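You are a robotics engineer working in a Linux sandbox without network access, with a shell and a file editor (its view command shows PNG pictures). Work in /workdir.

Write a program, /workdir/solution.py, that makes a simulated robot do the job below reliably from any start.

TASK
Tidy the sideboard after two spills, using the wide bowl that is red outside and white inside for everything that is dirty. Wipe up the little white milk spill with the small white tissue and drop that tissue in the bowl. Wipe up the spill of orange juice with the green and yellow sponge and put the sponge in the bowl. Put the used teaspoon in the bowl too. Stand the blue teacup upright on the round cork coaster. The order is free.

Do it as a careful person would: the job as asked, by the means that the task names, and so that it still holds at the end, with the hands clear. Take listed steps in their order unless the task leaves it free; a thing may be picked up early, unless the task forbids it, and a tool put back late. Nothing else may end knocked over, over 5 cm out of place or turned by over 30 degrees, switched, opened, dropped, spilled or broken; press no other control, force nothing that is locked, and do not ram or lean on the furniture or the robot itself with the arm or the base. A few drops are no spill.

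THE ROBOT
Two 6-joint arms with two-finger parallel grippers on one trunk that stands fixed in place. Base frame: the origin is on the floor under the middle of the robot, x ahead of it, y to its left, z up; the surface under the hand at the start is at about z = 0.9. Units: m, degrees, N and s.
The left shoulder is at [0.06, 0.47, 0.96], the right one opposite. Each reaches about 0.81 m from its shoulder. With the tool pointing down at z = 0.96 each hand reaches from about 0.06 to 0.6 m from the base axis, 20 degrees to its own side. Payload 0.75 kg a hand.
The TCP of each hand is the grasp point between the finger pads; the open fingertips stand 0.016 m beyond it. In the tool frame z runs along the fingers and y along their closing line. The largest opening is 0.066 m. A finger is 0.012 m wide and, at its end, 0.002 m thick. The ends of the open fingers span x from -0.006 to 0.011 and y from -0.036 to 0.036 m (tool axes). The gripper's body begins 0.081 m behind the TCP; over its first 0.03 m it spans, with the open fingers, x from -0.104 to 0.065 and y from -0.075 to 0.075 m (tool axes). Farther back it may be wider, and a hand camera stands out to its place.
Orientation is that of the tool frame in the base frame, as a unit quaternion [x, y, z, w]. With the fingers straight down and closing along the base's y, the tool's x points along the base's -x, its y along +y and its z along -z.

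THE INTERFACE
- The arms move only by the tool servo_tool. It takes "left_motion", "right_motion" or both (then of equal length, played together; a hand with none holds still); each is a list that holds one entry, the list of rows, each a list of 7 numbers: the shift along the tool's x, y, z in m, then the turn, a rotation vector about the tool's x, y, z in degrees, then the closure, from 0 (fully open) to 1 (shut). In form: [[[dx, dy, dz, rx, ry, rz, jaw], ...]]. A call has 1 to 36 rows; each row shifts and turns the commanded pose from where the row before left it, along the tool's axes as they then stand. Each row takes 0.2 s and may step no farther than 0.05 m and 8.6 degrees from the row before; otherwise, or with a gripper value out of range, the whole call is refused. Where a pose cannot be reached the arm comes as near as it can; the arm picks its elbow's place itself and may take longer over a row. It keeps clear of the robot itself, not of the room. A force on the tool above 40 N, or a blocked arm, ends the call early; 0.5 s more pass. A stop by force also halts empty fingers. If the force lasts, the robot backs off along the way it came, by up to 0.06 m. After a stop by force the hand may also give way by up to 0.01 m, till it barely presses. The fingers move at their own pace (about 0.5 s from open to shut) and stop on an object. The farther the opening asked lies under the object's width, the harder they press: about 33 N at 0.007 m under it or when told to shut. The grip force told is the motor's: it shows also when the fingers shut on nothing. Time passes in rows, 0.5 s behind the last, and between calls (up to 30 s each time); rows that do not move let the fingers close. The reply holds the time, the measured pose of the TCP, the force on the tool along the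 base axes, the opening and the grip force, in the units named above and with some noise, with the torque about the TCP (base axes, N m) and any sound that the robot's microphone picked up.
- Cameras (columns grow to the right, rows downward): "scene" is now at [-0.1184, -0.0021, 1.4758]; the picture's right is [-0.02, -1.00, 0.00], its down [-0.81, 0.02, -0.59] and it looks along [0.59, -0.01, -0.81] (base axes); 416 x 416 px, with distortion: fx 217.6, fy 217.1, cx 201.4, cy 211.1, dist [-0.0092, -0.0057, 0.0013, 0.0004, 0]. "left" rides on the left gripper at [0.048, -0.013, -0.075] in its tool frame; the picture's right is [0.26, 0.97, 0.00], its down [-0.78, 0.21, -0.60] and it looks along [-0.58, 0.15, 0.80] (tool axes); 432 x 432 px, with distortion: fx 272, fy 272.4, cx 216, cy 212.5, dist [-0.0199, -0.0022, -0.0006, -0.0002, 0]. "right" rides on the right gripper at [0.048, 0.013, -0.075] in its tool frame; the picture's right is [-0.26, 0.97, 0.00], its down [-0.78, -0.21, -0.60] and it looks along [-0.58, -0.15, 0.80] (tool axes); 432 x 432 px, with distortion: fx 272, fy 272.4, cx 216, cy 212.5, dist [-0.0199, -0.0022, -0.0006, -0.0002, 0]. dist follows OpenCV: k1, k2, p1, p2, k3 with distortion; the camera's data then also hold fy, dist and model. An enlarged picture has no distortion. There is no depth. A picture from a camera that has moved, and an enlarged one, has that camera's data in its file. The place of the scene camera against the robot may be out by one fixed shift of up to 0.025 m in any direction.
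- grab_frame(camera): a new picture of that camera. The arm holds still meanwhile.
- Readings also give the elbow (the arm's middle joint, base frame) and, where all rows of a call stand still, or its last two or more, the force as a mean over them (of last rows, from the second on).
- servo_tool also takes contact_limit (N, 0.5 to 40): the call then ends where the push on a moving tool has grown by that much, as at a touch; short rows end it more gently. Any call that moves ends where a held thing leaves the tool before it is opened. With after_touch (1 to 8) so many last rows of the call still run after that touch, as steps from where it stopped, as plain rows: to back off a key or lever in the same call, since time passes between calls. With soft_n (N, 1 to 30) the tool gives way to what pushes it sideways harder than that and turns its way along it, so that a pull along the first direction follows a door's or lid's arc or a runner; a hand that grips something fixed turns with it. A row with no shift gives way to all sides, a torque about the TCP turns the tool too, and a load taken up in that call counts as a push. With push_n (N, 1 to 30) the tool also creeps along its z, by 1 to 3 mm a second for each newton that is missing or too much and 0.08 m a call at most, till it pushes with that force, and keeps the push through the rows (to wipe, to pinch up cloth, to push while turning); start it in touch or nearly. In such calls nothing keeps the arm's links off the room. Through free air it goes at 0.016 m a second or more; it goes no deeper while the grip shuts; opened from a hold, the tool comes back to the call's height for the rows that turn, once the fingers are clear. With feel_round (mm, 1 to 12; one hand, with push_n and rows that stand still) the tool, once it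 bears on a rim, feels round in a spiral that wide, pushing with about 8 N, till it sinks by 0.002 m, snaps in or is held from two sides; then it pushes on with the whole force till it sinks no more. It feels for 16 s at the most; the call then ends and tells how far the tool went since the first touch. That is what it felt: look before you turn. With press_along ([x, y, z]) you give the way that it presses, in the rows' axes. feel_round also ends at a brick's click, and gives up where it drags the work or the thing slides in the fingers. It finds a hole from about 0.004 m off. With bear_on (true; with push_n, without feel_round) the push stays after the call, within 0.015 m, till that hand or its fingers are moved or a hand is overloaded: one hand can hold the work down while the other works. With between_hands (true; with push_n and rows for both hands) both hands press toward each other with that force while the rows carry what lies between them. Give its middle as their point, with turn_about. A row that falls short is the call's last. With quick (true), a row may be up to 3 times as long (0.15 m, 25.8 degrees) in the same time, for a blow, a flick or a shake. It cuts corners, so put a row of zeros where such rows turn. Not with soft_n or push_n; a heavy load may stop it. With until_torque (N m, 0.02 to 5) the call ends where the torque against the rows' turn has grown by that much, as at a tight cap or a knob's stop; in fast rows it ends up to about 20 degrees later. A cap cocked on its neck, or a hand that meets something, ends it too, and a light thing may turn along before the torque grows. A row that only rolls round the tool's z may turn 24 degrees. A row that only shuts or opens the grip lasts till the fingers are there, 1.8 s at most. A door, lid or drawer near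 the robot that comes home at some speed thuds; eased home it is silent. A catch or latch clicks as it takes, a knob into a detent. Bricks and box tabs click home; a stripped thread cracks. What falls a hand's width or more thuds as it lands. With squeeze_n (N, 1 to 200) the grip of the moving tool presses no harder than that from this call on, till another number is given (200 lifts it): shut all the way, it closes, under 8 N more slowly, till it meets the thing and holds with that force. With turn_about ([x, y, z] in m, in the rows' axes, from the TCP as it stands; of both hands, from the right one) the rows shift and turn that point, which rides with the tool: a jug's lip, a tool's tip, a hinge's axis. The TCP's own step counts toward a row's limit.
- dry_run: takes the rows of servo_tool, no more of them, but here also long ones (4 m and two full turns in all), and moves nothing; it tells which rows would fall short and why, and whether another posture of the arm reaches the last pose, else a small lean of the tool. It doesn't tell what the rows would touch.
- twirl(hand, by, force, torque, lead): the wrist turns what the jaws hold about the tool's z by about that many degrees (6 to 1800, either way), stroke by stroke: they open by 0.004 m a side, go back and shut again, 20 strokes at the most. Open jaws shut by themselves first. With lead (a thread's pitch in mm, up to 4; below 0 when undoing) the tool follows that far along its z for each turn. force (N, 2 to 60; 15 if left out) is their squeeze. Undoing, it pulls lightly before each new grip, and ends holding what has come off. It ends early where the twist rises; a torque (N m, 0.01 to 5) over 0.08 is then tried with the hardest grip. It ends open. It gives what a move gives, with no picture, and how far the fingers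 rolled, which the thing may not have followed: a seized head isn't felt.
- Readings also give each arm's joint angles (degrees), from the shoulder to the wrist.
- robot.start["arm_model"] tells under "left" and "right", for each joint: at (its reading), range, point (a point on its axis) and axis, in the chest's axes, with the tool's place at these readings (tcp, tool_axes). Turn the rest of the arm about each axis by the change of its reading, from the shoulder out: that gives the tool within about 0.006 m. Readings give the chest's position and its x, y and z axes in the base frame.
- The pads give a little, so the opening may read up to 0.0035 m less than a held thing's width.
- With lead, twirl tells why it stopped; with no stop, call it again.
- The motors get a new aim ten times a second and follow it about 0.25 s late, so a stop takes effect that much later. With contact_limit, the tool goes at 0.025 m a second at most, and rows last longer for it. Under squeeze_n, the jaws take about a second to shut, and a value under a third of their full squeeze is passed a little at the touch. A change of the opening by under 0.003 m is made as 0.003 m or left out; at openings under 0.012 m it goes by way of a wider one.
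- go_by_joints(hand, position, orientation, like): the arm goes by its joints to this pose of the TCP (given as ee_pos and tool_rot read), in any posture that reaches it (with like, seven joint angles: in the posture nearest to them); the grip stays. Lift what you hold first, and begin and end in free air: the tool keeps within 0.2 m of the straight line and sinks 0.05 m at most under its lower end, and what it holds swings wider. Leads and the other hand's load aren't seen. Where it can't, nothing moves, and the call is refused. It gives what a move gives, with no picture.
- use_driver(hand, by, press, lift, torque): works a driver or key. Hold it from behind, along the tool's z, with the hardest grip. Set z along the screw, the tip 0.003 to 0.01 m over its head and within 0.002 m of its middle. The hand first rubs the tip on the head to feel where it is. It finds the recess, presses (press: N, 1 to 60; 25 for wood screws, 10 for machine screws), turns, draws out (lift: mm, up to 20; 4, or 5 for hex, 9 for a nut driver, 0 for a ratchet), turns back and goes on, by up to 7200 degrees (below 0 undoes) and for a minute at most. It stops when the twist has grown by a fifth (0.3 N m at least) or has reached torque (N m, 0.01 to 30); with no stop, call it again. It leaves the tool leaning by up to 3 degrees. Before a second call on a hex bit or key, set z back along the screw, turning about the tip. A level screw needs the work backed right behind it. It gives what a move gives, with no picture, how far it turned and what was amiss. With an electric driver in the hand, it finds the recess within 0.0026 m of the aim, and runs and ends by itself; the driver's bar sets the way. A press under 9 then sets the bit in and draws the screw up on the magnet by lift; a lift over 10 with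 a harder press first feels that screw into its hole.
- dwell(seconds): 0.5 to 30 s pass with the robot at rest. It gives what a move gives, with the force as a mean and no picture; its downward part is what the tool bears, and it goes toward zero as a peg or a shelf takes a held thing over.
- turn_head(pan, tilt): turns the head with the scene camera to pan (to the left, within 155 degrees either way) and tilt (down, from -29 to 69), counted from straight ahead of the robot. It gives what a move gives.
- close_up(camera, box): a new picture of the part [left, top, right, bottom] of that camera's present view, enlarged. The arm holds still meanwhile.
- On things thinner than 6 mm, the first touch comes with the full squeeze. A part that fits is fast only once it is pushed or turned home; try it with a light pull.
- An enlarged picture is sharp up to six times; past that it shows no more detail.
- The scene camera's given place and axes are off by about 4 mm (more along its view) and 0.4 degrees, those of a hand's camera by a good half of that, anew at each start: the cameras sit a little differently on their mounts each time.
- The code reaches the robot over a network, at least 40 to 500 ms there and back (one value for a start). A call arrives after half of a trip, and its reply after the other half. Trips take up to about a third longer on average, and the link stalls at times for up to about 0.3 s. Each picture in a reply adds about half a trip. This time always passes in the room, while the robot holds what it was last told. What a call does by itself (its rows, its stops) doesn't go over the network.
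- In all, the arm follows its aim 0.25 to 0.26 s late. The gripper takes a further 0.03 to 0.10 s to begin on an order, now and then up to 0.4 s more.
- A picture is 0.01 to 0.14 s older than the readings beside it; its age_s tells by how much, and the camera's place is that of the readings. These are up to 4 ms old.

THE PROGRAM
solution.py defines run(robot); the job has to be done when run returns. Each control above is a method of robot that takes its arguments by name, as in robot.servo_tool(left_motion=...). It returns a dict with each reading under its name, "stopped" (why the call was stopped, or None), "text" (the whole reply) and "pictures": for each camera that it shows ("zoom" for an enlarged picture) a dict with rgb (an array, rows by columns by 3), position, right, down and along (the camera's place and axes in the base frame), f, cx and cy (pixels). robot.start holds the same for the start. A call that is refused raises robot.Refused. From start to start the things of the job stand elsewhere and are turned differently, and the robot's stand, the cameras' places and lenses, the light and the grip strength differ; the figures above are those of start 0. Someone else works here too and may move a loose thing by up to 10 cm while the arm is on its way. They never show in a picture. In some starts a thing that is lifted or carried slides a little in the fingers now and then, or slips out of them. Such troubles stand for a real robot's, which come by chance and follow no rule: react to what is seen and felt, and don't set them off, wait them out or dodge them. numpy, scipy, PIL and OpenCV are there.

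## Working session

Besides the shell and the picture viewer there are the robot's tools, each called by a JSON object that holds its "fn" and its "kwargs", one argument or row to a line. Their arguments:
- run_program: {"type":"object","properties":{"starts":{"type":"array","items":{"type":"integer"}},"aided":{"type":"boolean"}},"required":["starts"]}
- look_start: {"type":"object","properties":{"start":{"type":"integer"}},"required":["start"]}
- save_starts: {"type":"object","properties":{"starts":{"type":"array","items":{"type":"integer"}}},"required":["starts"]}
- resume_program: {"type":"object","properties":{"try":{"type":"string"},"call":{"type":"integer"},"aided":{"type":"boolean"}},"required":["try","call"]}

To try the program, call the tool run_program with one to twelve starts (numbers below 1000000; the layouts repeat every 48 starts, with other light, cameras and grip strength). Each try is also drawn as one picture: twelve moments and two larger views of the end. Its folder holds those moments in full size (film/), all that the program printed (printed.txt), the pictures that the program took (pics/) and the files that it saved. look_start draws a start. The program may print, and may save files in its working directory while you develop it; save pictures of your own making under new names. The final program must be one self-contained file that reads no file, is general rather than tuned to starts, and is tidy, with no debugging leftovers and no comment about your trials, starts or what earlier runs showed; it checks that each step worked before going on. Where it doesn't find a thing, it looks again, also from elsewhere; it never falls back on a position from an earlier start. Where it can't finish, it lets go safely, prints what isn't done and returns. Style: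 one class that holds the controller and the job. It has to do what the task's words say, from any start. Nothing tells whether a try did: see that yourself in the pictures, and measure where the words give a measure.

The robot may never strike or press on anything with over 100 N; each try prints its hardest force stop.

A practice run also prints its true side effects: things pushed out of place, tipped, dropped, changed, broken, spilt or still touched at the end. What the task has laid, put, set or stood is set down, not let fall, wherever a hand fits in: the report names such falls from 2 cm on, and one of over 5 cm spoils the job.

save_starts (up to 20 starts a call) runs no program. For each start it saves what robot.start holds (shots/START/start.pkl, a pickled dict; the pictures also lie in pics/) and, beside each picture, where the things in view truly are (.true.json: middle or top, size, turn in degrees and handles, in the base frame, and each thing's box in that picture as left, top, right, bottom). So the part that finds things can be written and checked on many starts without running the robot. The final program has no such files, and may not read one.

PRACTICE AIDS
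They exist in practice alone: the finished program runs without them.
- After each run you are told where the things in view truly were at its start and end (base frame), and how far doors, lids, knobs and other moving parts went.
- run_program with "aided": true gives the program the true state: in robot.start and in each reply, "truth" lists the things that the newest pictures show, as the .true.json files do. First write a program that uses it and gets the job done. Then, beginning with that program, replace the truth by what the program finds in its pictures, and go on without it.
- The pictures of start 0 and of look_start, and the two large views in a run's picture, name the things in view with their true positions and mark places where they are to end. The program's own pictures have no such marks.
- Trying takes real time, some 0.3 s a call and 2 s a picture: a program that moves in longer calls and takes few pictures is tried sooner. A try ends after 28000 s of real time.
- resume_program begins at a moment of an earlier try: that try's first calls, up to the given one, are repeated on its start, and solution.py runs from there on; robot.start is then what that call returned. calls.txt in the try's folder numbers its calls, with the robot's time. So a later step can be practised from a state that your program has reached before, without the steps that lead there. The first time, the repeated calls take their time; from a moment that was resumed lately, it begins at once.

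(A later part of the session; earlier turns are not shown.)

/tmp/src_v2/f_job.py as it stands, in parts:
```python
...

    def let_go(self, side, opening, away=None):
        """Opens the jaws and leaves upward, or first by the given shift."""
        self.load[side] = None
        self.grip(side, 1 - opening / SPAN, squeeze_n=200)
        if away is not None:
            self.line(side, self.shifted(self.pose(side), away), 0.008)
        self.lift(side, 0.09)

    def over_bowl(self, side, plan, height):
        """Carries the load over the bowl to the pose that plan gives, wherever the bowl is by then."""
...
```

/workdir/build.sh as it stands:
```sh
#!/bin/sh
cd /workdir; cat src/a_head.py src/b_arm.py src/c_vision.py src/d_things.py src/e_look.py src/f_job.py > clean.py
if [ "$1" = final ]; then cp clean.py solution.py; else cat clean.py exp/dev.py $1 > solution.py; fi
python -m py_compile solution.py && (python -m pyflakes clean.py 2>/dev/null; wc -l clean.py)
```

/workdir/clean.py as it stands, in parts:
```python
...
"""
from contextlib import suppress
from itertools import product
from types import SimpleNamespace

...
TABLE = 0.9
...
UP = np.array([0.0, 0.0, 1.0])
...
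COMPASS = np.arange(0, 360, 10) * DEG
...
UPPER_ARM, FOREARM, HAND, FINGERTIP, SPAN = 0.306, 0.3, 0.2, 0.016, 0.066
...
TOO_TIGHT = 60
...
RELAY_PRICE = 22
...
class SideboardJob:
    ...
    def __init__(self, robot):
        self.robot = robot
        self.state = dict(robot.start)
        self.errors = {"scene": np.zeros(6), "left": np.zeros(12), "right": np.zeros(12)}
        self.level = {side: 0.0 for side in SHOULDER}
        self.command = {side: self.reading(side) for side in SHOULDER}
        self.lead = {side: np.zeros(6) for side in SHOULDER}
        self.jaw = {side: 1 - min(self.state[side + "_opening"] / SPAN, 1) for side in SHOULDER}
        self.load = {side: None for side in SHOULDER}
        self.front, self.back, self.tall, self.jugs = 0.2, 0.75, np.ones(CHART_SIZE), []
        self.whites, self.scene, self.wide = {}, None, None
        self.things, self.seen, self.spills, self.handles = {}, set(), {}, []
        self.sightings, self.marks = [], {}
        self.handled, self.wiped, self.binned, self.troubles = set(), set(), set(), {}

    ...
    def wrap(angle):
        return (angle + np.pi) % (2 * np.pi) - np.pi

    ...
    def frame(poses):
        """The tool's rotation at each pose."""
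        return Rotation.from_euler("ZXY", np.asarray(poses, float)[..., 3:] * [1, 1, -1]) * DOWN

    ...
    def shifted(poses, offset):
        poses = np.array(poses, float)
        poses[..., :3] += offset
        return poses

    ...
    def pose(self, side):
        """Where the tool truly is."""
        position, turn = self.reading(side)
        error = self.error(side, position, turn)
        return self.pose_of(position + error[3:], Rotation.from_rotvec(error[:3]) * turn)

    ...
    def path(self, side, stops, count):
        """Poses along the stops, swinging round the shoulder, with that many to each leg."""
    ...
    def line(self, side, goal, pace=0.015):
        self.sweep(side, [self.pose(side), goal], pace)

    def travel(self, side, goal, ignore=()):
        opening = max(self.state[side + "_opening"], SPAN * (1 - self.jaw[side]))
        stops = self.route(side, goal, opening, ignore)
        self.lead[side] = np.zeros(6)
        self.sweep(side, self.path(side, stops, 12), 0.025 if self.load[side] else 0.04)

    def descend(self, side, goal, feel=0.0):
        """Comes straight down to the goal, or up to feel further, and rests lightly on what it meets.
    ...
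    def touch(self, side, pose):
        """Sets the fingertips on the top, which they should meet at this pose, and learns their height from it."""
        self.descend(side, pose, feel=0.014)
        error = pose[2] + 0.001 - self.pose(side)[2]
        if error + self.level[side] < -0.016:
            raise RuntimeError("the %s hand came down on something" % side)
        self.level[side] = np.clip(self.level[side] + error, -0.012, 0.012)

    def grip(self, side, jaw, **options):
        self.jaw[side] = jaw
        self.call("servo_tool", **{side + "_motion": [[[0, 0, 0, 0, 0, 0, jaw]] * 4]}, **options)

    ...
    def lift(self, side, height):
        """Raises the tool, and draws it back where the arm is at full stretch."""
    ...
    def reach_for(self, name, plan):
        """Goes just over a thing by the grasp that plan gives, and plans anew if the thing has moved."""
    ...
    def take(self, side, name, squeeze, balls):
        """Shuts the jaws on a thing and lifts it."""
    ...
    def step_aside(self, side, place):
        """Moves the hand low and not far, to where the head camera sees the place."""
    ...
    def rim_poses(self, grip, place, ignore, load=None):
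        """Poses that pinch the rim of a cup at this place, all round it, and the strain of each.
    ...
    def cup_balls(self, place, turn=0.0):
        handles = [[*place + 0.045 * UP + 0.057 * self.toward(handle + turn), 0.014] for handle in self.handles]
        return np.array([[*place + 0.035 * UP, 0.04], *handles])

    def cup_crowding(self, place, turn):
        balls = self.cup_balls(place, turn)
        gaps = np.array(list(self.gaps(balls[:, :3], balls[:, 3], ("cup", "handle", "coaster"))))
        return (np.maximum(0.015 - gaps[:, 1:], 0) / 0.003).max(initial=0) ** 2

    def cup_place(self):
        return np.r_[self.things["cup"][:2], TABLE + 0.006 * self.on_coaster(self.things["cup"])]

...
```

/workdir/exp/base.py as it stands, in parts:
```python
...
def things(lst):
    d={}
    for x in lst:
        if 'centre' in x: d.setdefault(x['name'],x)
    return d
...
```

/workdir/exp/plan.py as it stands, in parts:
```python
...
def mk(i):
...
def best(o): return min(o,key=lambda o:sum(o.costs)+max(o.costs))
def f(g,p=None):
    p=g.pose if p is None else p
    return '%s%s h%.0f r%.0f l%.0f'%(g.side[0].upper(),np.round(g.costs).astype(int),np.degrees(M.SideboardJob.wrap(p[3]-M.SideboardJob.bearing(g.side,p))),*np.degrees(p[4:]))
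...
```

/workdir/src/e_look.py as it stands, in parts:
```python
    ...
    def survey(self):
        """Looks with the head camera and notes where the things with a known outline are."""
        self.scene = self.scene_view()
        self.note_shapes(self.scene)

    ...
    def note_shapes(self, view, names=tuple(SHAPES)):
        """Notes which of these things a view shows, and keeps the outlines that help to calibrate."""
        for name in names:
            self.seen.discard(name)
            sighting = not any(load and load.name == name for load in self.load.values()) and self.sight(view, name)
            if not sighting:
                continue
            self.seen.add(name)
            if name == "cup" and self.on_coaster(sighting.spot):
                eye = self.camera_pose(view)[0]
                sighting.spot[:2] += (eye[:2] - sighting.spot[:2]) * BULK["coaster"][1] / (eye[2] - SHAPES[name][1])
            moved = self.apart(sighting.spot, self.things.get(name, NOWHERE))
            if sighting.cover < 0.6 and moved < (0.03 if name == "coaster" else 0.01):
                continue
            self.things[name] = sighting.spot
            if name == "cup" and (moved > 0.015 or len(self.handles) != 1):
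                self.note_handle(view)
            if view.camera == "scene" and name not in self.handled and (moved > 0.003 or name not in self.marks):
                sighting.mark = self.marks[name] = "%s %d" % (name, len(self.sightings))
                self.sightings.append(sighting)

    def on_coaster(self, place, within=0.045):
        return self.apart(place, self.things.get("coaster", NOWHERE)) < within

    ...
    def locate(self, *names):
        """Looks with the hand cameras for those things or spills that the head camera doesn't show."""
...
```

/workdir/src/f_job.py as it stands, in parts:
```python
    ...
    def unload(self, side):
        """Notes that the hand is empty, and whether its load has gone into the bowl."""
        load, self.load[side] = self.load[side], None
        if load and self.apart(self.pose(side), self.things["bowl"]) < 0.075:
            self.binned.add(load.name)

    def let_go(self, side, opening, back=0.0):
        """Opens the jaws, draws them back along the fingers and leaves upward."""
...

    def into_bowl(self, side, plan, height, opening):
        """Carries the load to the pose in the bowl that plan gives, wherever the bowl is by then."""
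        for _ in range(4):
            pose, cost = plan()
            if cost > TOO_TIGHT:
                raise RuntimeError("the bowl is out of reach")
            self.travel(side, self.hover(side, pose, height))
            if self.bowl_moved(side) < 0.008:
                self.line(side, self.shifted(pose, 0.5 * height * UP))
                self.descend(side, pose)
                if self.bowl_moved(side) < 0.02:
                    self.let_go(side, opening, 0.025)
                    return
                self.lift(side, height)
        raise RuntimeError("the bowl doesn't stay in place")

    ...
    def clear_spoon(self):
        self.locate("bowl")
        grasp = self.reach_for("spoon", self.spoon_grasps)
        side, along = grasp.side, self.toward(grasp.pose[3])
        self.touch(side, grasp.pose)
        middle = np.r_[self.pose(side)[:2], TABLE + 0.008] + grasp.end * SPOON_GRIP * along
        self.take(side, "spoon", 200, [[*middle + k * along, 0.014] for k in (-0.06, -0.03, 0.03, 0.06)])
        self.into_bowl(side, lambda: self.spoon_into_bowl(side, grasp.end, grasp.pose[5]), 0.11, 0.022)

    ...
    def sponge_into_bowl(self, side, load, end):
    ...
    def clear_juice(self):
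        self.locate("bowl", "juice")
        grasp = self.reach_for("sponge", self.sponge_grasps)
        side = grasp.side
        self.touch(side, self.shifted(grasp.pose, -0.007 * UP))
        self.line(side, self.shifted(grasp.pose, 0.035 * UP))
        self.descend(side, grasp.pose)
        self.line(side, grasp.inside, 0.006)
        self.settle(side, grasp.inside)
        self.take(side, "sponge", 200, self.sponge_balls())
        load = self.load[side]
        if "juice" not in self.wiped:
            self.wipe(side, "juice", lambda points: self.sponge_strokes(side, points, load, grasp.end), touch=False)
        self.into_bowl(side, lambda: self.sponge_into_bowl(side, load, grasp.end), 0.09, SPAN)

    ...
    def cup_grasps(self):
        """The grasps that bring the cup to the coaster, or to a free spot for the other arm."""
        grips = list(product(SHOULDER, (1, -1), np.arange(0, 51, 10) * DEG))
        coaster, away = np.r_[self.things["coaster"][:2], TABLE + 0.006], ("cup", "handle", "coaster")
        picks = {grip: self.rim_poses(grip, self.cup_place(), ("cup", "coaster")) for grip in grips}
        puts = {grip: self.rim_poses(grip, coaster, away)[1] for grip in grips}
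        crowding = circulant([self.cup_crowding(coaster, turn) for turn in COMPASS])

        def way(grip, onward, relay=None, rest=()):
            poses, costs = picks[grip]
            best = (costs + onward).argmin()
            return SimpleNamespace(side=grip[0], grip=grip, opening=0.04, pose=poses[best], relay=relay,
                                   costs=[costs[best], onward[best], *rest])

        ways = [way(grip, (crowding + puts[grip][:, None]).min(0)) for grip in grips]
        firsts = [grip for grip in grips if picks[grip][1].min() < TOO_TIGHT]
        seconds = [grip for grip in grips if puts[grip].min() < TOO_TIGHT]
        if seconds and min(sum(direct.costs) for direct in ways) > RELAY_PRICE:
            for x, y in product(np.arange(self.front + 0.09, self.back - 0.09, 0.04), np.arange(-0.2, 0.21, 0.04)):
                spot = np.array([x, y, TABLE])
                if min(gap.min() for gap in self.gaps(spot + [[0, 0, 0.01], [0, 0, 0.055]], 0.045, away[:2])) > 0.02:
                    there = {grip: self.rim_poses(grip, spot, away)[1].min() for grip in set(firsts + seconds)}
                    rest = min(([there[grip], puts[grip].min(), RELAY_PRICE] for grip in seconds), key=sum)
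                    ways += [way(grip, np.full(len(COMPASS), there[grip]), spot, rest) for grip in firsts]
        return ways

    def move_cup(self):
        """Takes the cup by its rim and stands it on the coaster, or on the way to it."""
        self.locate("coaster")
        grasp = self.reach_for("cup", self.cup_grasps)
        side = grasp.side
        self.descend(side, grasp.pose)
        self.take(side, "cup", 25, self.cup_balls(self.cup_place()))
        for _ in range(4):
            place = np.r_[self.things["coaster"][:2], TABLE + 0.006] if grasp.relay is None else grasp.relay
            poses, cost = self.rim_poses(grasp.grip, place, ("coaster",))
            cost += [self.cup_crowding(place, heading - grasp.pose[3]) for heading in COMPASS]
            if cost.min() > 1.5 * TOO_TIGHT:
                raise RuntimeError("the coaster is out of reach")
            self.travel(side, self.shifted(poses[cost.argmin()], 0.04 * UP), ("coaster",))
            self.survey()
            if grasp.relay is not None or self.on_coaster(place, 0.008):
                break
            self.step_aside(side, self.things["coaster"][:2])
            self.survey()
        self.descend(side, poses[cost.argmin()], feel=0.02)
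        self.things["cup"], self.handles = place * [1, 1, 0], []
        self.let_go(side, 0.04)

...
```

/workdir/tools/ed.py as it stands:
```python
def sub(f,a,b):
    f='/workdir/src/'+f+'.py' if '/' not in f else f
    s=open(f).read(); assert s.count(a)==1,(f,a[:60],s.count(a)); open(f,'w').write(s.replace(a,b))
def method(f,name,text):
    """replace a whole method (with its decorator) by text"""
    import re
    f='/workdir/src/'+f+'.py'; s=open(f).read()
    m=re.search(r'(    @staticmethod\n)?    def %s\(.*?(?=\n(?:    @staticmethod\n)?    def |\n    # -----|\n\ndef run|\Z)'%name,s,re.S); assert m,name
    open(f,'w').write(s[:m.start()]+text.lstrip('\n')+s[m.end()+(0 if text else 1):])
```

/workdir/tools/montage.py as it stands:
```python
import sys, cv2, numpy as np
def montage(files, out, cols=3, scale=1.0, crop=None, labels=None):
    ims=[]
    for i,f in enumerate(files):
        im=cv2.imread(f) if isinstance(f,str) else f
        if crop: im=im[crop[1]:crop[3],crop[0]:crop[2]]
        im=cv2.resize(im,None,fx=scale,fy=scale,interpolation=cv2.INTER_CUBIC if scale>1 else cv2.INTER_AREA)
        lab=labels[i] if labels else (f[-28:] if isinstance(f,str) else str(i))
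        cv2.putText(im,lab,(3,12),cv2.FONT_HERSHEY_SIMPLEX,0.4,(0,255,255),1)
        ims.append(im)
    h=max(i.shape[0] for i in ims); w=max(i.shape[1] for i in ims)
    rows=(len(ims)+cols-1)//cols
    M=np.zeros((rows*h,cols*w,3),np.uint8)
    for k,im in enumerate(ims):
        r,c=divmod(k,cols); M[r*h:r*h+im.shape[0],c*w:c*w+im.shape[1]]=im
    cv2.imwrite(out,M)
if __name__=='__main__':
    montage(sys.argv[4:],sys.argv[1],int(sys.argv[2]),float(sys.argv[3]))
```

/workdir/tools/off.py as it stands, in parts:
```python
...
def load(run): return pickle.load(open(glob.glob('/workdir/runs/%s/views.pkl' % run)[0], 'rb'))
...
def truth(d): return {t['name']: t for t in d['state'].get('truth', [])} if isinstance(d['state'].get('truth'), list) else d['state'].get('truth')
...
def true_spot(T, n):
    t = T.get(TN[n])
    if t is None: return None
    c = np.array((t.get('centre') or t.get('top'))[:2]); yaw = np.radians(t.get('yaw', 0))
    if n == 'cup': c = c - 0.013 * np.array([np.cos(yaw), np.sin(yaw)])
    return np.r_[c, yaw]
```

```bash
cd /workdir; sed -n '/#273 /,/#318 /p' runs/025_start118/log.txt | cut -c1-250; head -40 runs/025_start118/log.txt | grep survey | cut -c1-200; python - <<'E'
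import sys; sys.path.insert(0,'tools')
from off import *
D=load('025_start118')
for d in D:
    T=truth(d)
    if T and d['cam']=='scene' and d['n']>250: print(d['n'], {n:true_spot(T,n) for n in ('cup','coaster','bowl')})
E
```

```text
 365.5 #273 survey  -> bowl[ 0.363 -0.109] coaster[ 0.523 -0.087] cup[ 0.279 -0.4  ] sponge[ 0.387 -0.119  2.262] H[116.] 
 365.5 #273 overview  -> spoon[0.582 0.081 1.047] 
 371.6 #274 travel right [0.293 -0.437 1.060 h20 r8 l30] ->  @[0.294 -0.440 1.059 h20 r9 l29] g0.0660 F[ 8. -4.  7.]
 371.6 #277 survey  -> bowl[ 0.363 -0.109] coaster[ 0.523 -0.087] cup[ 0.279 -0.4  ] sponge[ 0.387 -0.119  2.262] H[116.] 
 374.3 #279 compare right -> scene [  0.5  -0.    0.2  12.3 -12.6  -1.1] arm [ 0.3 -0.2  0.3 -0.3 -0.4  2.1] n36
 376.6 #280 travel right [0.292 -0.437 1.000 h20 r8 l30] (cup) ->  @[0.292 -0.437 1.005 h20 r8 l31] g0.0400 F[-3. -1.  6.]
 377.8 #282 agreement  -> 1.000 cup n19
 377.8 #282 reach_for cup  -> {side=right grip=(right, 1, 0.524) opening=0.040 pose=[0.292 -0.437 0.950 h20 r8 l30] relay=None costs=(3.954, 4.189)}
 379.9 #283 line right [0.292 -0.437 0.962 h20 r8 l30] 0.010 ->  @[0.292 -0.436 0.965 h20 r8 l31] g0.0400 F[-1. -2.  8.]
 382.6 #286 descend right [0.292 -0.437 0.950 h20 r8 l30] ->  @[0.293 -0.437 0.951 h20 r8 l30] g0.0400 F[-2. -3.  7.]
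 388.3 #289 lift right 0.050 ->  @[0.290 -0.438 0.994 h20 r9 l28] g0.0046 F[  4.   1. -11.]
 388.3 #289 take right cup 25 arr(2, 4) ->  @[0.290 -0.438 0.994 h20 r9 l28] g0.0046 F[  4.   1. -11.]
 393.3 #290 travel right [0.549 -0.118 0.996 h40 r8 l30] (coaster) ->  @[0.550 -0.123 0.997 h40 r8 l30] g0.0046 F[3. 0. 5.]
 393.3 #293 survey  -> bowl[ 0.363 -0.109] sponge[ 0.387 -0.119  2.264] H[116.] 
 396.4 #295 line right [0.549 -0.118 0.978 h40 r8 l30] 0.010 ->  @[0.548 -0.115 0.980 h40 r8 l30] g0.0046 F[3. 2. 4.]
 403.7 #303 descend right [0.549 -0.118 0.956 h40 r8 l30] ->  @[0.549 -0.119 0.955 h40 r8 l30] g0.0046 F[-6. -4. -1.]
 408.6 #305 lift right 0.090 ->  @[0.533 -0.129 1.028 h39 r9 l28] g0.0396 F[ 2.  2. -6.]
 408.6 #305 let_go right 0.040 ->  @[0.533 -0.129 1.028 h39 r9 l28] g0.0396 F[ 2.  2. -6.]
 408.6 #305 move_cup  -> 
 414.9 #306 travel right [0.170 -0.660 1.160 h-60 r0 l0] ->  @[0.171 -0.660 1.156 h-60 r1 l-0] g0.0396 F[ -4.   7. -11.]
 414.9 #309 survey  -> bowl[ 0.363 -0.109] cup[ 0.517 -0.087] sponge[ 0.387 -0.119  2.262] H[ -5. 175.] 
 414.9 #309 overview  -> spoon[0.582 0.081 1.047] 
 423.1 #310 travel left [0.536 0.096 1.034 h15 r-12 l40] ->  @[0.534 0.095 1.027 h15 r-11 l40] g0.0658 F[-15.  16.  -7.]
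 423.1 #313 survey  -> bowl[ 0.363 -0.109] cup[ 0.517 -0.087] sponge[ 0.387 -0.119  2.262] H[ -5. 175.] 
 425.5 #315 compare left -> scene [  0.5  -0.    0.2  12.3 -12.6  -1.1] arm [-0.5  0.   0.3  2.9  0.7 -1.6] n36
 429.0 #316 travel left [0.567 0.073 0.974 h6 r-12 l40] (spoon) ->  @[0.566 0.074 0.968 h6 r-11 l39] g0.0607 F[-18.  16.  -2.]
 430.2 #318 agreement  -> 0.867 spoon n64
  13.9 #14 survey  -> bowl[ 0.355 -0.106] coaster[ 0.523 -0.087] cup[ 0.268 -0.395] sponge[0.303 0.068 0.405] H[116.] 
  21.7 #18 survey  -> bowl[ 0.355 -0.106] coaster[ 0.523 -0.087] cup[ 0.268 -0.395] sponge[0.303 0.068 0.405] H[116.] 
  26.8 #24 survey  -> bowl[ 0.363 -0.112] coaster[ 0.523 -0.087] cup[ 0.274 -0.4  ] sponge[0.312 0.062 0.403] H[116.] 
  33.4 #30 survey  -> bowl[ 0.364 -0.108] coaster[ 0.523 -0.087] cup[ 0.274 -0.395] sponge[0.313 0.066 0.403] H[116.] 
  38.2 #36 survey  -> bowl[ 0.364 -0.11 ] coaster[ 0.523 -0.087] cup[ 0.275 -0.397] sponge[0.312 0.064 0.405] H[116.] 
  50.5 #43 survey  -> bowl[ 0.365 -0.111] coaster[ 0.523 -0.087] cup[ 0.276 -0.398] sponge[0.313 0.063 0.406] H[116.] 
  56.5 #49 survey  -> bowl[ 0.366 -0.111] coaster[ 0.523 -0.087] cup[ 0.278 -0.399] sponge[0.314 0.062 0.408] H[116.] 
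  64.1 #55 survey  -> bowl[ 0.368 -0.112] coaster[ 0.523 -0.087] cup[ 0.28 -0.4 ] sponge[0.315 0.061 0.409] H[116.] 
  69.8 #61 survey  -> bowl[ 0.367 -0.111] coaster[ 0.523 -0.087] cup[ 0.279 -0.399] sponge[0.315 0.062 0.409] H[116.] 
  77.7 #67 survey  -> bowl[ 0.367 -0.112] coaster[ 0.523 -0.087] cup[ 0.279 -0.399] sponge[0.315 0.062 0.409] H[116.] 
  85.3 #71 survey  -> bowl[ 0.367 -0.112] coaster[ 0.523 -0.087] cup[ 0.279 -0.399] sponge[0.315 0.062 0.409] H[116.] 
254 {'cup': array([ 0.282, -0.405,  1.972]), 'coaster': array([ 0.539, -0.096, -1.641]), 'bowl': array([ 0.37 , -0.115,  3.107])}
258 {'cup': array([ 0.282, -0.405,  1.972]), 'coaster': array([ 0.539, -0.096, -1.641]), 'bowl': array([ 0.37 , -0.115,  3.107])}
266 {'cup': array([ 0.282, -0.405,  1.972]), 'coaster': array([ 0.539, -0.096, -1.641]), 'bowl': array([ 0.37 , -0.115,  3.107])}
273 {'cup': array([ 0.282, -0.405,  1.972]), 'coaster': array([ 0.539, -0.096, -1.641]), 'bowl': array([ 0.367, -0.112,  3.089])}
277 {'cup': array([ 0.282, -0.405,  1.972]), 'coaster': array([ 0.539, -0.096, -1.641]), 'bowl': array([ 0.367, -0.112,  3.089])}
293 {'cup': array([ 0.524, -0.096,  2.478]), 'coaster': array([ 0.539, -0.096, -1.641]), 'bowl': array([ 0.367, -0.112,  3.089])}
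309 {'cup': array([ 0.522, -0.091,  2.478]), 'coaster': array([ 0.54 , -0.095, -1.641]), 'bowl': array([ 0.367, -0.112,  3.089])}
313 {'cup': array([ 0.522, -0.091,  2.478]), 'coaster': array([ 0.54 , -0.095, -1.641]), 'bowl': array([ 0.367, -0.112,  3.089])}
334 {'cup': array([ 0.522, -0.091,  2.478]), 'coaster': None, 'bowl': array([ 0.367, -0.112,  3.089])}
338 {'cup': array([ 0.522, -0.091,  2.478]), 'coaster': array([ 0.54 , -0.095, -1.641]), 'bowl': array([ 0.367, -0.112,  3.089])}
348 {'cup': array([ 0.522, -0.091,  2.478]), 'coaster': None, 'bowl': array([ 0.367, -0.112,  3.089])}
352 {'cup': array([ 0.522, -0.091,  2.478]), 'coaster': array([ 0.54 , -0.095, -1.641]), 'bowl': array([ 0.367, -0.112,  3.089])}
374 {'cup': array([ 0.522, -0.091,  2.478]), 'coaster': array([ 0.54 , -0.095, -1.641]), 'bowl': array([ 0.367, -0.112,  3.089])}
383 {'cup': array([ 0.522, -0.091,  2.478]), 'coaster': array([ 0.54 , -0.095, -1.641]), 'bowl': array([ 0.373, -0.12 , -3.072])}
390 {'cup': array([ 0.522, -0.091,  2.478]), 'coaster': None, 'bowl': array([ 0.373, -0.12 , -3.072])}
```

```bash
cd /workdir; cp -r src /tmp/src_v4; cat tools/ed.py; python - <<'E'
import sys; sys.path.insert(0,'tools')
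from ed import *
sub('a_head','from contextlib import suppress\n','from contextlib import suppress\nfrom copy import copy\n')
sub('a_head','''        self.sightings, self.marks = [], {}
''','''        self.sightings, self.marks, self.covers, self.relay_price = [], {}, {}, RELAY_PRICE
''')
sub('e_look','''            if sighting.cover < 0.6 and moved < (0.03 if name == "coaster" else 0.01):
                continue
            self.things[name] = sighting.spot
''','''            if sighting.cover < min(0.6, self.covers.get(name, 0) - 0.1) and moved < (0.03 if name == "coaster" else 0.01):
                continue
            self.things[name], self.covers[name] = sighting.spot, sighting.cover
''')
method('f_job','let_go','''    def let_go(self, side, opening, away=None):
        """Opens the jaws, draws them away by a shift in the tool frame and leaves upward."""
        self.unload(side)
        self.grip(side, 1 - opening / SPAN, squeeze_n=200)
        if away:
            self.lead[side][2] = 0.008
            self.line(side, self.shifted(self.pose(side), self.frame(self.pose(side)).apply(away)), 0.008)
        self.lift(side, 0.09)
''')
sub('f_job','def into_bowl(self, side, plan, height, opening):','def into_bowl(self, side, plan, height, opening, away=(0, 0, -0.025)):')
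sub('f_job','self.let_go(side, opening, 0.025)','self.let_go(side, opening, away)')
sub('f_job','''        self.into_bowl(side, lambda: self.sponge_into_bowl(side, load, grasp.end), 0.09, SPAN)''','''        off_corner = (0.03 * grasp.end, 0, -0.012)
        self.into_bowl(side, lambda: self.sponge_into_bowl(side, load, grasp.end), 0.09, SPAN, off_corner)''')
sub('f_job','''        self.touch(side, grasp.pose)
        middle =''','''        self.touch(side, grasp.pose)
        if grasp.pose[4]:
            self.line(side, self.shifted(self.pose(side), -0.016 * UP))
        middle =''')
sub('f_job','''> RELAY_PRICE:''','''> self.relay_price:''')
sub('f_job','''puts[grip].min(), RELAY_PRICE]''','''puts[grip].min(), RELAY_PRICE]''')
sub('f_job','''    def move_cup(self):''','''    def onward_strain(self, place, turn):
        """The strain of bringing the cup on to the coaster once it stands at this place, turned by so much."""
        later = copy(self)
        later.things, later.handles = dict(self.things, cup=place), [handle + turn for handle in self.handles]
        later.relay_price = np.inf
        return min(sum(way.costs) for way in later.cup_grasps())

    def move_cup(self):''')
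sub('f_job','''            if cost.min() > 1.5 * TOO_TIGHT:
                raise RuntimeError("the coaster is out of reach")
''','''            if cost.min() > 1.5 * TOO_TIGHT:
                raise RuntimeError("the coaster is out of reach")
            if grasp.relay is not None:
                self.relay_price *= 2
                cost += [self.onward_strain(place, heading - grasp.pose[3]) if easy and k % 2 else np.inf
                         for k, (heading, easy) in enumerate(zip(COMPASS, cost < cost.min() + 15))]
''')
E
./build.sh; grep -n "def move_cup" -A32 src/f_job.py
```

```text
def sub(f,a,b):
    f='/workdir/src/'+f+'.py' if '/' not in f else f
    s=open(f).read(); assert s.count(a)==1,(f,a[:60],s.count(a)); open(f,'w').write(s.replace(a,b))
def method(f,name,text):
    """replace a whole method (with its decorator) by text"""
    import re
    f='/workdir/src/'+f+'.py'; s=open(f).read()
    m=re.search(r'(    @staticmethod\n)?    def %s\(.*?(?=\n(?:    @staticmethod\n)?    def |\n    # -----|\n\ndef run|\Z)'%name,s,re.S); assert m,name
    open(f,'w').write(s[:m.start()]+text.lstrip('\n')+s[m.end()+(0 if text else 1):])
1432 clean.py
371:    def move_cup(self):
372-        """Takes the cup by its rim and stands it on the coaster, or on the way to it."""
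373-        self.locate("coaster")
374-        grasp = self.reach_for("cup", self.cup_grasps)
375-        side = grasp.side
376-        self.descend(side, grasp.pose)
377-        self.take(side, "cup", 25, self.cup_balls(self.cup_place()))
378-        for _ in range(4):
379-            place = np.r_[self.things["coaster"][:2], TABLE + 0.006] if grasp.relay is None else grasp.relay
380-            poses, cost = self.rim_poses(grasp.grip, place, ("coaster",))
381-            cost += [self.cup_crowding(place, heading - grasp.pose[3]) for heading in COMPASS]
382-            if cost.min() > 1.5 * TOO_TIGHT:
383-                raise RuntimeError("the coaster is out of reach")
384-            if grasp.relay is not None:
385-                self.relay_price *= 2
386-                cost += [self.onward_strain(place, heading - grasp.pose[3]) if easy and k % 2 else np.inf
387-                         for k, (heading, easy) in enumerate(zip(COMPASS, cost < cost.min() + 15))]
388-            self.travel(side, self.shifted(poses[cost.argmin()], 0.04 * UP), ("coaster",))
389-            self.survey()
390-            if grasp.relay is not None or self.on_coaster(place, 0.008):
391-                break
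392-            self.step_aside(side, self.things["coaster"][:2])
393-            self.survey()
394-        self.descend(side, poses[cost.argmin()], feel=0.02)
395-        self.things["cup"], self.handles = place * [1, 1, 0], []
396-        self.let_go(side, 0.04)
397-
398-    # ------------------------------------------------------------------ the job
399-
400-    def finished(self, name):
401-        """Whether the last overview shows this thing's part of the job as done."""
402-        if name == "cup":
403-            return name in self.seen and self.on_coaster(self.things[name], 0.015)
```

```bash
cd /workdir; python - <<'E'
import sys; sys.path.insert(0,'tools')
from ed import *
sub('f_job','''puts[grip].min(), RELAY_PRICE]''','''puts[grip].min(), self.relay_price]''')
method('f_job','move_cup','''    def cup_put(self, grasp, place):
        """The best pose to set the cup down; at a stop on its way, so that the other arm gets past its handle."""
        poses, cost = self.rim_poses(grasp.grip, place, ("coaster",))
        turns = COMPASS - grasp.pose[3]
        cost += [self.cup_crowding(place, turn) for turn in turns]
        if cost.min() > 1.5 * TOO_TIGHT:
            raise RuntimeError("the coaster is out of reach")
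        if grasp.relay is None:
            return poses[cost.argmin()]
        self.relay_price *= 2
        return poses[min(cost.argsort()[:14], key=lambda k: cost[k] + self.onward_strain(place, turns[k]))]

    def move_cup(self):
        """Takes the cup by its rim and stands it on the coaster, or on the way to it."""
        self.locate("coaster")
        grasp = self.reach_for("cup", self.cup_grasps)
        side = grasp.side
        self.descend(side, grasp.pose)
        self.take(side, "cup", 25, self.cup_balls(self.cup_place()))
        for _ in range(4):
            place = np.r_[self.things["coaster"][:2], TABLE + 0.006] if grasp.relay is None else grasp.relay
            pose = self.cup_put(grasp, place)
            self.travel(side, self.shifted(pose, 0.04 * UP), ("coaster",))
            self.survey()
            if grasp.relay is not None or self.on_coaster(place, 0.008):
                break
            self.step_aside(side, self.things["coaster"][:2])
            self.survey()
        self.descend(side, pose, feel=0.02)
        self.things["cup"], self.handles = place * [1, 1, 0], []
        self.let_go(side, 0.04)
''')
E
./build.sh; cat > /tmp/rel.py <<'E'
import sys; sys.path.insert(0,'/workdir/exp')
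from plan import *
for i in range(40):
    job=mk(i)
    for n in ('spoon','tissue','sponge'): job.things.pop(n,None)
    if 'cup' not in job.things or 'coaster' not in job.things: print(i,'-'); continue
    o=['%2d'%i]; t=time.process_time()
    for k in range(4):
        g=best(job.cup_grasps()); o.append(f(g))
        if g.relay is None: break
        cup=job.things.pop('cup'); p=job.cup_put(g,g.relay); turn=job.wrap(p[3]-g.pose[3]); o.append('relay%s turn %.0f'%(g.relay[:2].round(2),np.degrees(turn)))
        job.things['cup']=g.relay; job.handles=[h+turn for h in job.handles]
    if len(o)>2 or sum(g.costs)>15: print(' | '.join(o),'%.0fs'%(time.process_time()-t),flush=True)
E
python /tmp/rel.py
```

```text
1437 clean.py
 0 | R[12 16] h-44 r8 l50 2s
 1 | R[ 0  0  7  7 22] h-2 r-8 l0 | relay[ 0.36 -0.08] turn 50 | L[7 7] h-15 r8 l40 4s
 2 | R[ 0  0  4  7 22] h-2 r-8 l0 | relay[ 0.31 -0.08] turn 60 | L[4 7] h-11 r8 l30 4s
 3 | R[ 0  0  6  4 22] h-2 r-8 l0 | relay[ 0.31 -0.08] turn 20 | L[6 4] h9 r8 l30 5s
 4 | R[ 0  0  2  5 22] h6 r8 l0 | relay[ 0.31 -0.04] turn 10 | L[2 5] h-2 r8 l20 5s
 5 | R[7 9] h-14 r-8 l40 0s
 6 | L[10  7] h21 r-8 l40 0s
 7 | R[ 0  0  5  8 22] h8 r8 l0 | relay[ 0.36 -0.08] turn 10 | L[7 7] h5 r8 l40 4s
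 8 | R[ 0  0  7  8 22] h5 r8 l0 | relay[ 0.35 -0.08] turn 10 | L[7 8] h6 r8 l40 4s
 9 | R[ 0  0  7  9 22] h-2 r-8 l0 | relay[ 0.31 -0.08] turn 50 | L[7 9] h-1 r8 l40 4s
10 | R[ 0  0  4  4 22] h-9 r-8 l0 | relay[ 0.31 -0.08] turn 20 | L[4 4] h-1 r8 l30 4s
12 | L[11  8] h-16 r8 l40 0s
13 | R[ 0  0 18  7 22] h7 r8 l0 | relay[ 0.31 -0.16] turn 20 | L[15 11] h2 r8 l50 4s
14 | R[ 0  0  7  8 22] h10 r8 l0 | relay[ 0.35 -0.08] turn -60 | L[7 8] h6 r8 l40 4s
16 | R[ 0  0  4  5 22] h-5 r-8 l0 | relay[ 0.31 -0.08] turn 20 | L[4 5] h-1 r8 l30 4s
17 | R[ 0  0  2  3 22] h-8 r-8 l0 | relay[ 0.31 -0.04] turn 30 | L[2 3] h73 r-8 l10 5s
18 | R[ 0  0  6  5 22] h8 r8 l0 | relay[ 0.31 -0.08] turn 20 | L[6 5] h9 r8 l30 5s
19 | L[11 11] h-25 r8 l50 2s
20 | R[ 0  0  4  4 22] h8 r8 l0 | relay[ 0.31 -0.08] turn 20 | L[4 4] h-1 r8 l30 4s
21 | R[ 0  0 11 16 22] h3 r8 l0 | relay[ 0.36 -0.12] turn 20 | L[11 16] h6 r8 l50 4s
23 | R[ 0  0 10  7 22] h11 r8 l0 | relay[ 0.31 -0.12] turn 10 | L[10  7] h11 r8 l40 4s
24 | R[ 0  0  4  5 22] h8 r8 l0 | relay[ 0.31 -0.08] turn 10 | L[4 5] h-1 r8 l30 4s
26 | R[ 0  0  7  7 22] h8 r8 l0 | relay[ 0.31 -0.12] turn 10 | L[7 7] h1 r8 l40 4s
27 | R[ 0  0 18  7 22] h-12 r-8 l0 | relay[ 0.31 -0.16] turn 20 | L[15 11] h2 r8 l50 4s
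28 | R[ 0  0 15 12 22] h-13 r-8 l0 | relay[ 0.31 -0.16] turn 20 | L[15 12] h2 r8 l50 4s
29 | R[ 0  0  7 13 22] h-10 r-8 l0 | relay[ 0.31 -0.12] turn 20 | L[ 7 13] h1 r8 l40 4s
30 | R[ 0  0  8  7 22] h-6 r-8 l0 | relay[ 0.31 -0.12] turn 10 | L[8 7] h44 r-8 l40 4s
32 | R[ 0  0  7 14 22] h7 r8 l0 | relay[ 0.36 -0.08] turn -100 | L[ 7 14] h5 r8 l40 4s
33 | R[ 0  0  7  7 22] h3 r8 l0 | relay[ 0.31 -0.12] turn 10 | L[7 7] h1 r8 l40 4s
34 | R[8 9] h71 r8 l40 0s
35 | R[ 0  0  4  4 22] h-7 r-8 l0 | relay[ 0.31 -0.08] turn 10 | L[4 4] h-1 r8 l30 4s
37 | L[8 7] h-22 r8 l40 0s
38 | R[ 0  0 18  7 22] h-3 r-8 l0 | relay[ 0.31 -0.16] turn 20 | L[15 11] h2 r8 l50 4s
39 | R[ 0  0  4  4 22] h-9 r-8 l0 | relay[ 0.31 -0.08] turn 20 | L[4 4] h-1 r8 l30 4s
```

{"fn": "run_program", "kwargs": {
  "starts": [118,67,80,70],
  "aided": true
}}

```text
start 118: the program ran to its end; ended at 424 s after 307 calls; force stops 0; side effects: none; picture: runs/026_start118/film.png
truly, at the start (base frame, m): small tissue middle [0.409, -0.283, 0.905], its own corners [[0.348, -0.263, 0.9], [0.39, -0.351, 0.9], [0.475, -0.313, 0.906], [0.429, -0.217, 0.9]], 92% lying open; noodle bowl middle [0.37, -0.115, 0.942], turned 178.0 degrees; teaspoon middle [0.571, 0.066, 0.907], turned 68.0 degrees; sponge middle [0.319, 0.058, 0.916]; teacup middle [0.277, -0.393, 0.931], turned 113.0 degrees; coaster top [0.539, -0.096, 0.906], turned -94.0 degrees; water jug lid middle [0.552, 0.42, 1.226], turned to -0.0 degrees (shut 0.0, open 80.0); water jug middle [0.533, 0.423, 1.058], turned -11.0 degrees; coaster middle [0.539, -0.096, 0.903], turned -94.0 degrees; centre drawer middle [0.404, -0.289, 0.748], slid to 0.0 (shut 0.0, open 0.268)
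truly, at the end (base frame, m): small tissue middle [0.348, -0.068, 0.945], its own corners [[0.329, -0.085, 0.937], [0.355, -0.076, 0.941], [0.373, -0.072, 0.936], [0.344, -0.063, 0.94]], 11% lying open; noodle bowl middle [0.37, -0.115, 0.942], turned 179.0 degrees; teaspoon middle [0.353, -0.066, 0.955], turned -98.0 degrees; sponge middle [0.365, -0.111, 0.952]; teacup middle [0.523, -0.087, 0.937], turned 141.0 degrees; coaster top [0.539, -0.096, 0.906], turned -94.0 degrees; purple towel middle [0.577, -0.768, 1.111], its own corners [[0.589, -0.506, 0.903], [0.48, -1.081, 0.906], [0.689, -1.122, 1.101], [0.701, -0.46, 1.101]], 24% lying open; spare vacuum jug middle [0.595, -0.78, 1.067], turned 107.0 degrees
truly, parts that move: water jug lid turns from 0 (shut) to 80 (open) degrees: -0 at the start, -0 to -0 on the way, -0 at the end; centre drawer slides from 0 (shut) to 268 (open) mm: 0 at the start, 0 to 0 on the way, 0 at the end; jug end drawer slides from 0 (shut) to 268 (open) mm: 0 at the start, 0 to 0 on the way, 0 at the end

start 67: the program ran to its end; ended at 428 s after 317 calls; force stops 0; side effects: none; picture: runs/026_start67/film.png
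truly, at the start (base frame, m): small tissue middle [0.409, -0.133, 0.905], its own corners [[0.348, -0.113, 0.9], [0.39, -0.201, 0.9], [0.475, -0.163, 0.906], [0.429, -0.067, 0.9]], 92% lying open; noodle bowl middle [0.348, 0.042, 0.942], turned -95.0 degrees; teaspoon middle [0.548, 0.35, 0.907], turned -156.0 degrees; sponge middle [0.399, 0.21, 0.916]; teacup middle [0.276, -0.186, 0.931], turned -83.0 degrees; coaster top [0.56, 0.115, 0.906], turned 101.0 degrees; spare vacuum jug middle [0.595, -0.455, 1.067], turned 107.0 degrees; purple towel middle [0.578, -0.618, 1.111], its own corners [[0.589, -0.356, 0.903], [0.48, -0.931, 0.906], [0.689, -0.972, 1.101], [0.701, -0.31, 1.101]], 24% lying open; spare vacuum jug middle [0.595, -0.63, 1.067], turned 107.0 degrees; coaster middle [0.56, 0.115, 0.903], turned 101.0 degrees; spare vacuum jug middle [0.594, -0.805, 1.055], turned 107.0 degrees; water jug lid middle [0.552, 0.57, 1.226], turned to -0.0 degrees (shut 0.0, open 80.0)
truly, at the end (base frame, m): small tissue middle [0.342, 0.034, 0.948], its own corners [[0.339, 0.035, 0.94], [0.331, -0.001, 0.93], [0.362, 0.028, 0.927], [0.339, 0.084, 0.945]], 20% lying open; noodle bowl middle [0.348, 0.042, 0.942], turned -95.0 degrees; teaspoon middle [0.345, 0.04, 0.956], turned 64.0 degrees; sponge middle [0.329, 0.052, 0.976]; teacup middle [0.568, 0.11, 0.937], turned -47.0 degrees; water jug lid middle [0.552, 0.57, 1.226], turned to -0.0 degrees (shut 0.0, open 80.0); water jug middle [0.532, 0.574, 1.058], turned -11.0 degrees; purple towel middle [0.578, -0.618, 1.111], its own corners [[0.589, -0.356, 0.903], [0.48, -0.931, 0.906], [0.689, -0.972, 1.101], [0.701, -0.31, 1.101]], 24% lying open; spare vacuum jug middle [0.595, -0.63, 1.067], turned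 107.0 degrees
truly, parts that move: water jug lid turns from 0 (shut) to 80 (open) degrees: -0 at the start, -0 to -0 on the way, -0 at the end; jug end drawer slides from 0 (shut) to 268 (open) mm: 0 at the start, 0 to 0 on the way, 0 at the end; centre drawer slides from 0 (shut) to 268 (open) mm: 0 at the start, 0 to 0 on the way, 0 at the end

start 80: the program ran to its end; ended at 891 s after 559 calls; force stops 0; side effects: sponge on the floor; picture: runs/026_start80/film.png
truly, at the start (base frame, m): small tissue middle [0.459, -0.083, 0.905], its own corners [[0.398, -0.063, 0.9], [0.44, -0.151, 0.9], [0.525, -0.113, 0.906], [0.479, -0.017, 0.9]], 92% lying open; noodle bowl middle [0.386, 0.087, 0.942], turned -3.0 degrees; teaspoon middle [0.635, 0.246, 0.907], turned -114.0 degrees; sponge middle [0.431, 0.244, 0.916]; teacup middle [0.357, -0.234, 0.931], turned -146.0 degrees; coaster top [0.596, 0.081, 0.906], turned -63.0 degrees; purple towel middle [0.628, -0.568, 1.111], its own corners [[0.639, -0.306, 0.903], [0.53, -0.881, 0.906], [0.739, -0.922, 1.101], [0.751, -0.26, 1.101]], 24% lying open; spare vacuum jug middle [0.645, -0.405, 1.067], turned 107.0 degrees; spare vacuum jug middle [0.645, -0.58, 1.067], turned 107.0 degrees; coaster middle [0.596, 0.081, 0.903], turned -63.0 degrees
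truly, at the end (base frame, m): small tissue middle [0.385, 0.063, 0.92], its own corners [[0.377, 0.083, 0.908], [0.378, 0.041, 0.93], [0.405, 0.041, 0.935], [0.396, 0.07, 0.942]], 16% lying open; noodle bowl middle [0.387, 0.087, 0.942], turned -3.0 degrees; teaspoon middle [0.359, 0.088, 0.947], turned -3.0 degrees; teacup middle [0.593, 0.094, 0.937], turned 83.0 degrees; coaster top [0.596, 0.08, 0.906], turned -63.0 degrees; water jug lid middle [0.602, 0.62, 1.226], turned to -0.0 degrees (shut 0.0, open 80.0); water jug middle [0.582, 0.624, 1.058], turned -11.0 degrees
truly, parts that move: water jug lid turns from 0 (shut) to 80 (open) degrees: -0 at the start, -0 to -0 on the way, -0 at the end; jug end drawer slides from 0 (shut) to 268 (open) mm: 0 at the start, 0 to 0 on the way, 0 at the end; centre drawer slides from 0 (shut) to 268 (open) mm: 0 at the start, 0 to 0 on the way, 0 at the end; towel end drawer slides from 0 (shut) to 268 (open) mm: 0 at the start, 0 to 0 on the way, 0 at the end
Not done: the sponge is not in its place, as the sponge was not found.

start 70: the program ran to its end; ended at 398 s after 270 calls; force stops 0; side effects: none; picture: runs/026_start70/film.png
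truly, at the start (base frame, m): small tissue middle [0.409, -0.283, 0.905], its own corners [[0.348, -0.263, 0.9], [0.39, -0.351, 0.9], [0.475, -0.313, 0.906], [0.429, -0.217, 0.9]], 92% lying open; noodle bowl middle [0.37, -0.115, 0.942], turned 178.0 degrees; teaspoon middle [0.571, 0.066, 0.907], turned 68.0 degrees; sponge middle [0.319, 0.058, 0.916]; teacup middle [0.277, -0.393, 0.931], turned 113.0 degrees; water jug lid middle [0.552, 0.42, 1.226], turned to -0.0 degrees (shut 0.0, open 80.0); water jug middle [0.533, 0.423, 1.058], turned -11.0 degrees; coaster middle [0.539, -0.096, 0.903], turned -94.0 degrees; centre drawer middle [0.404, -0.289, 0.748], slid to 0.0 (shut 0.0, open 0.268)
truly, at the end (base frame, m): small tissue middle [0.365, -0.094, 0.913], its own corners [[0.334, -0.102, 0.917], [0.395, -0.102, 0.911], [0.402, -0.096, 0.93], [0.351, -0.093, 0.908]], 21% lying open; noodle bowl middle [0.37, -0.115, 0.942], turned 179.0 degrees; teaspoon middle [0.37, -0.147, 0.949], turned 68.0 degrees; sponge middle [0.37, -0.119, 0.956]; teacup middle [0.524, -0.089, 0.937], turned 142.0 degrees; coaster top [0.539, -0.096, 0.906], turned -94.0 degrees; purple towel middle [0.577, -0.768, 1.111], its own corners [[0.589, -0.506, 0.903], [0.48, -1.081, 0.906], [0.689, -1.122, 1.101], [0.701, -0.46, 1.101]], 24% lying open; spare vacuum jug middle [0.595, -0.78, 1.067], turned 107.0 degrees
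truly, parts that move: water jug lid turns from 0 (shut) to 80 (open) degrees: -0 at the start, -0 to -0 on the way, -0 at the end; centre drawer slides from 0 (shut) to 268 (open) mm: 0 at the start, 0 to 0 on the way, 0 at the end; jug end drawer slides from 0 (shut) to 268 (open) mm: 0 at the start, 0 to 0 on the way, 0 at the end
```

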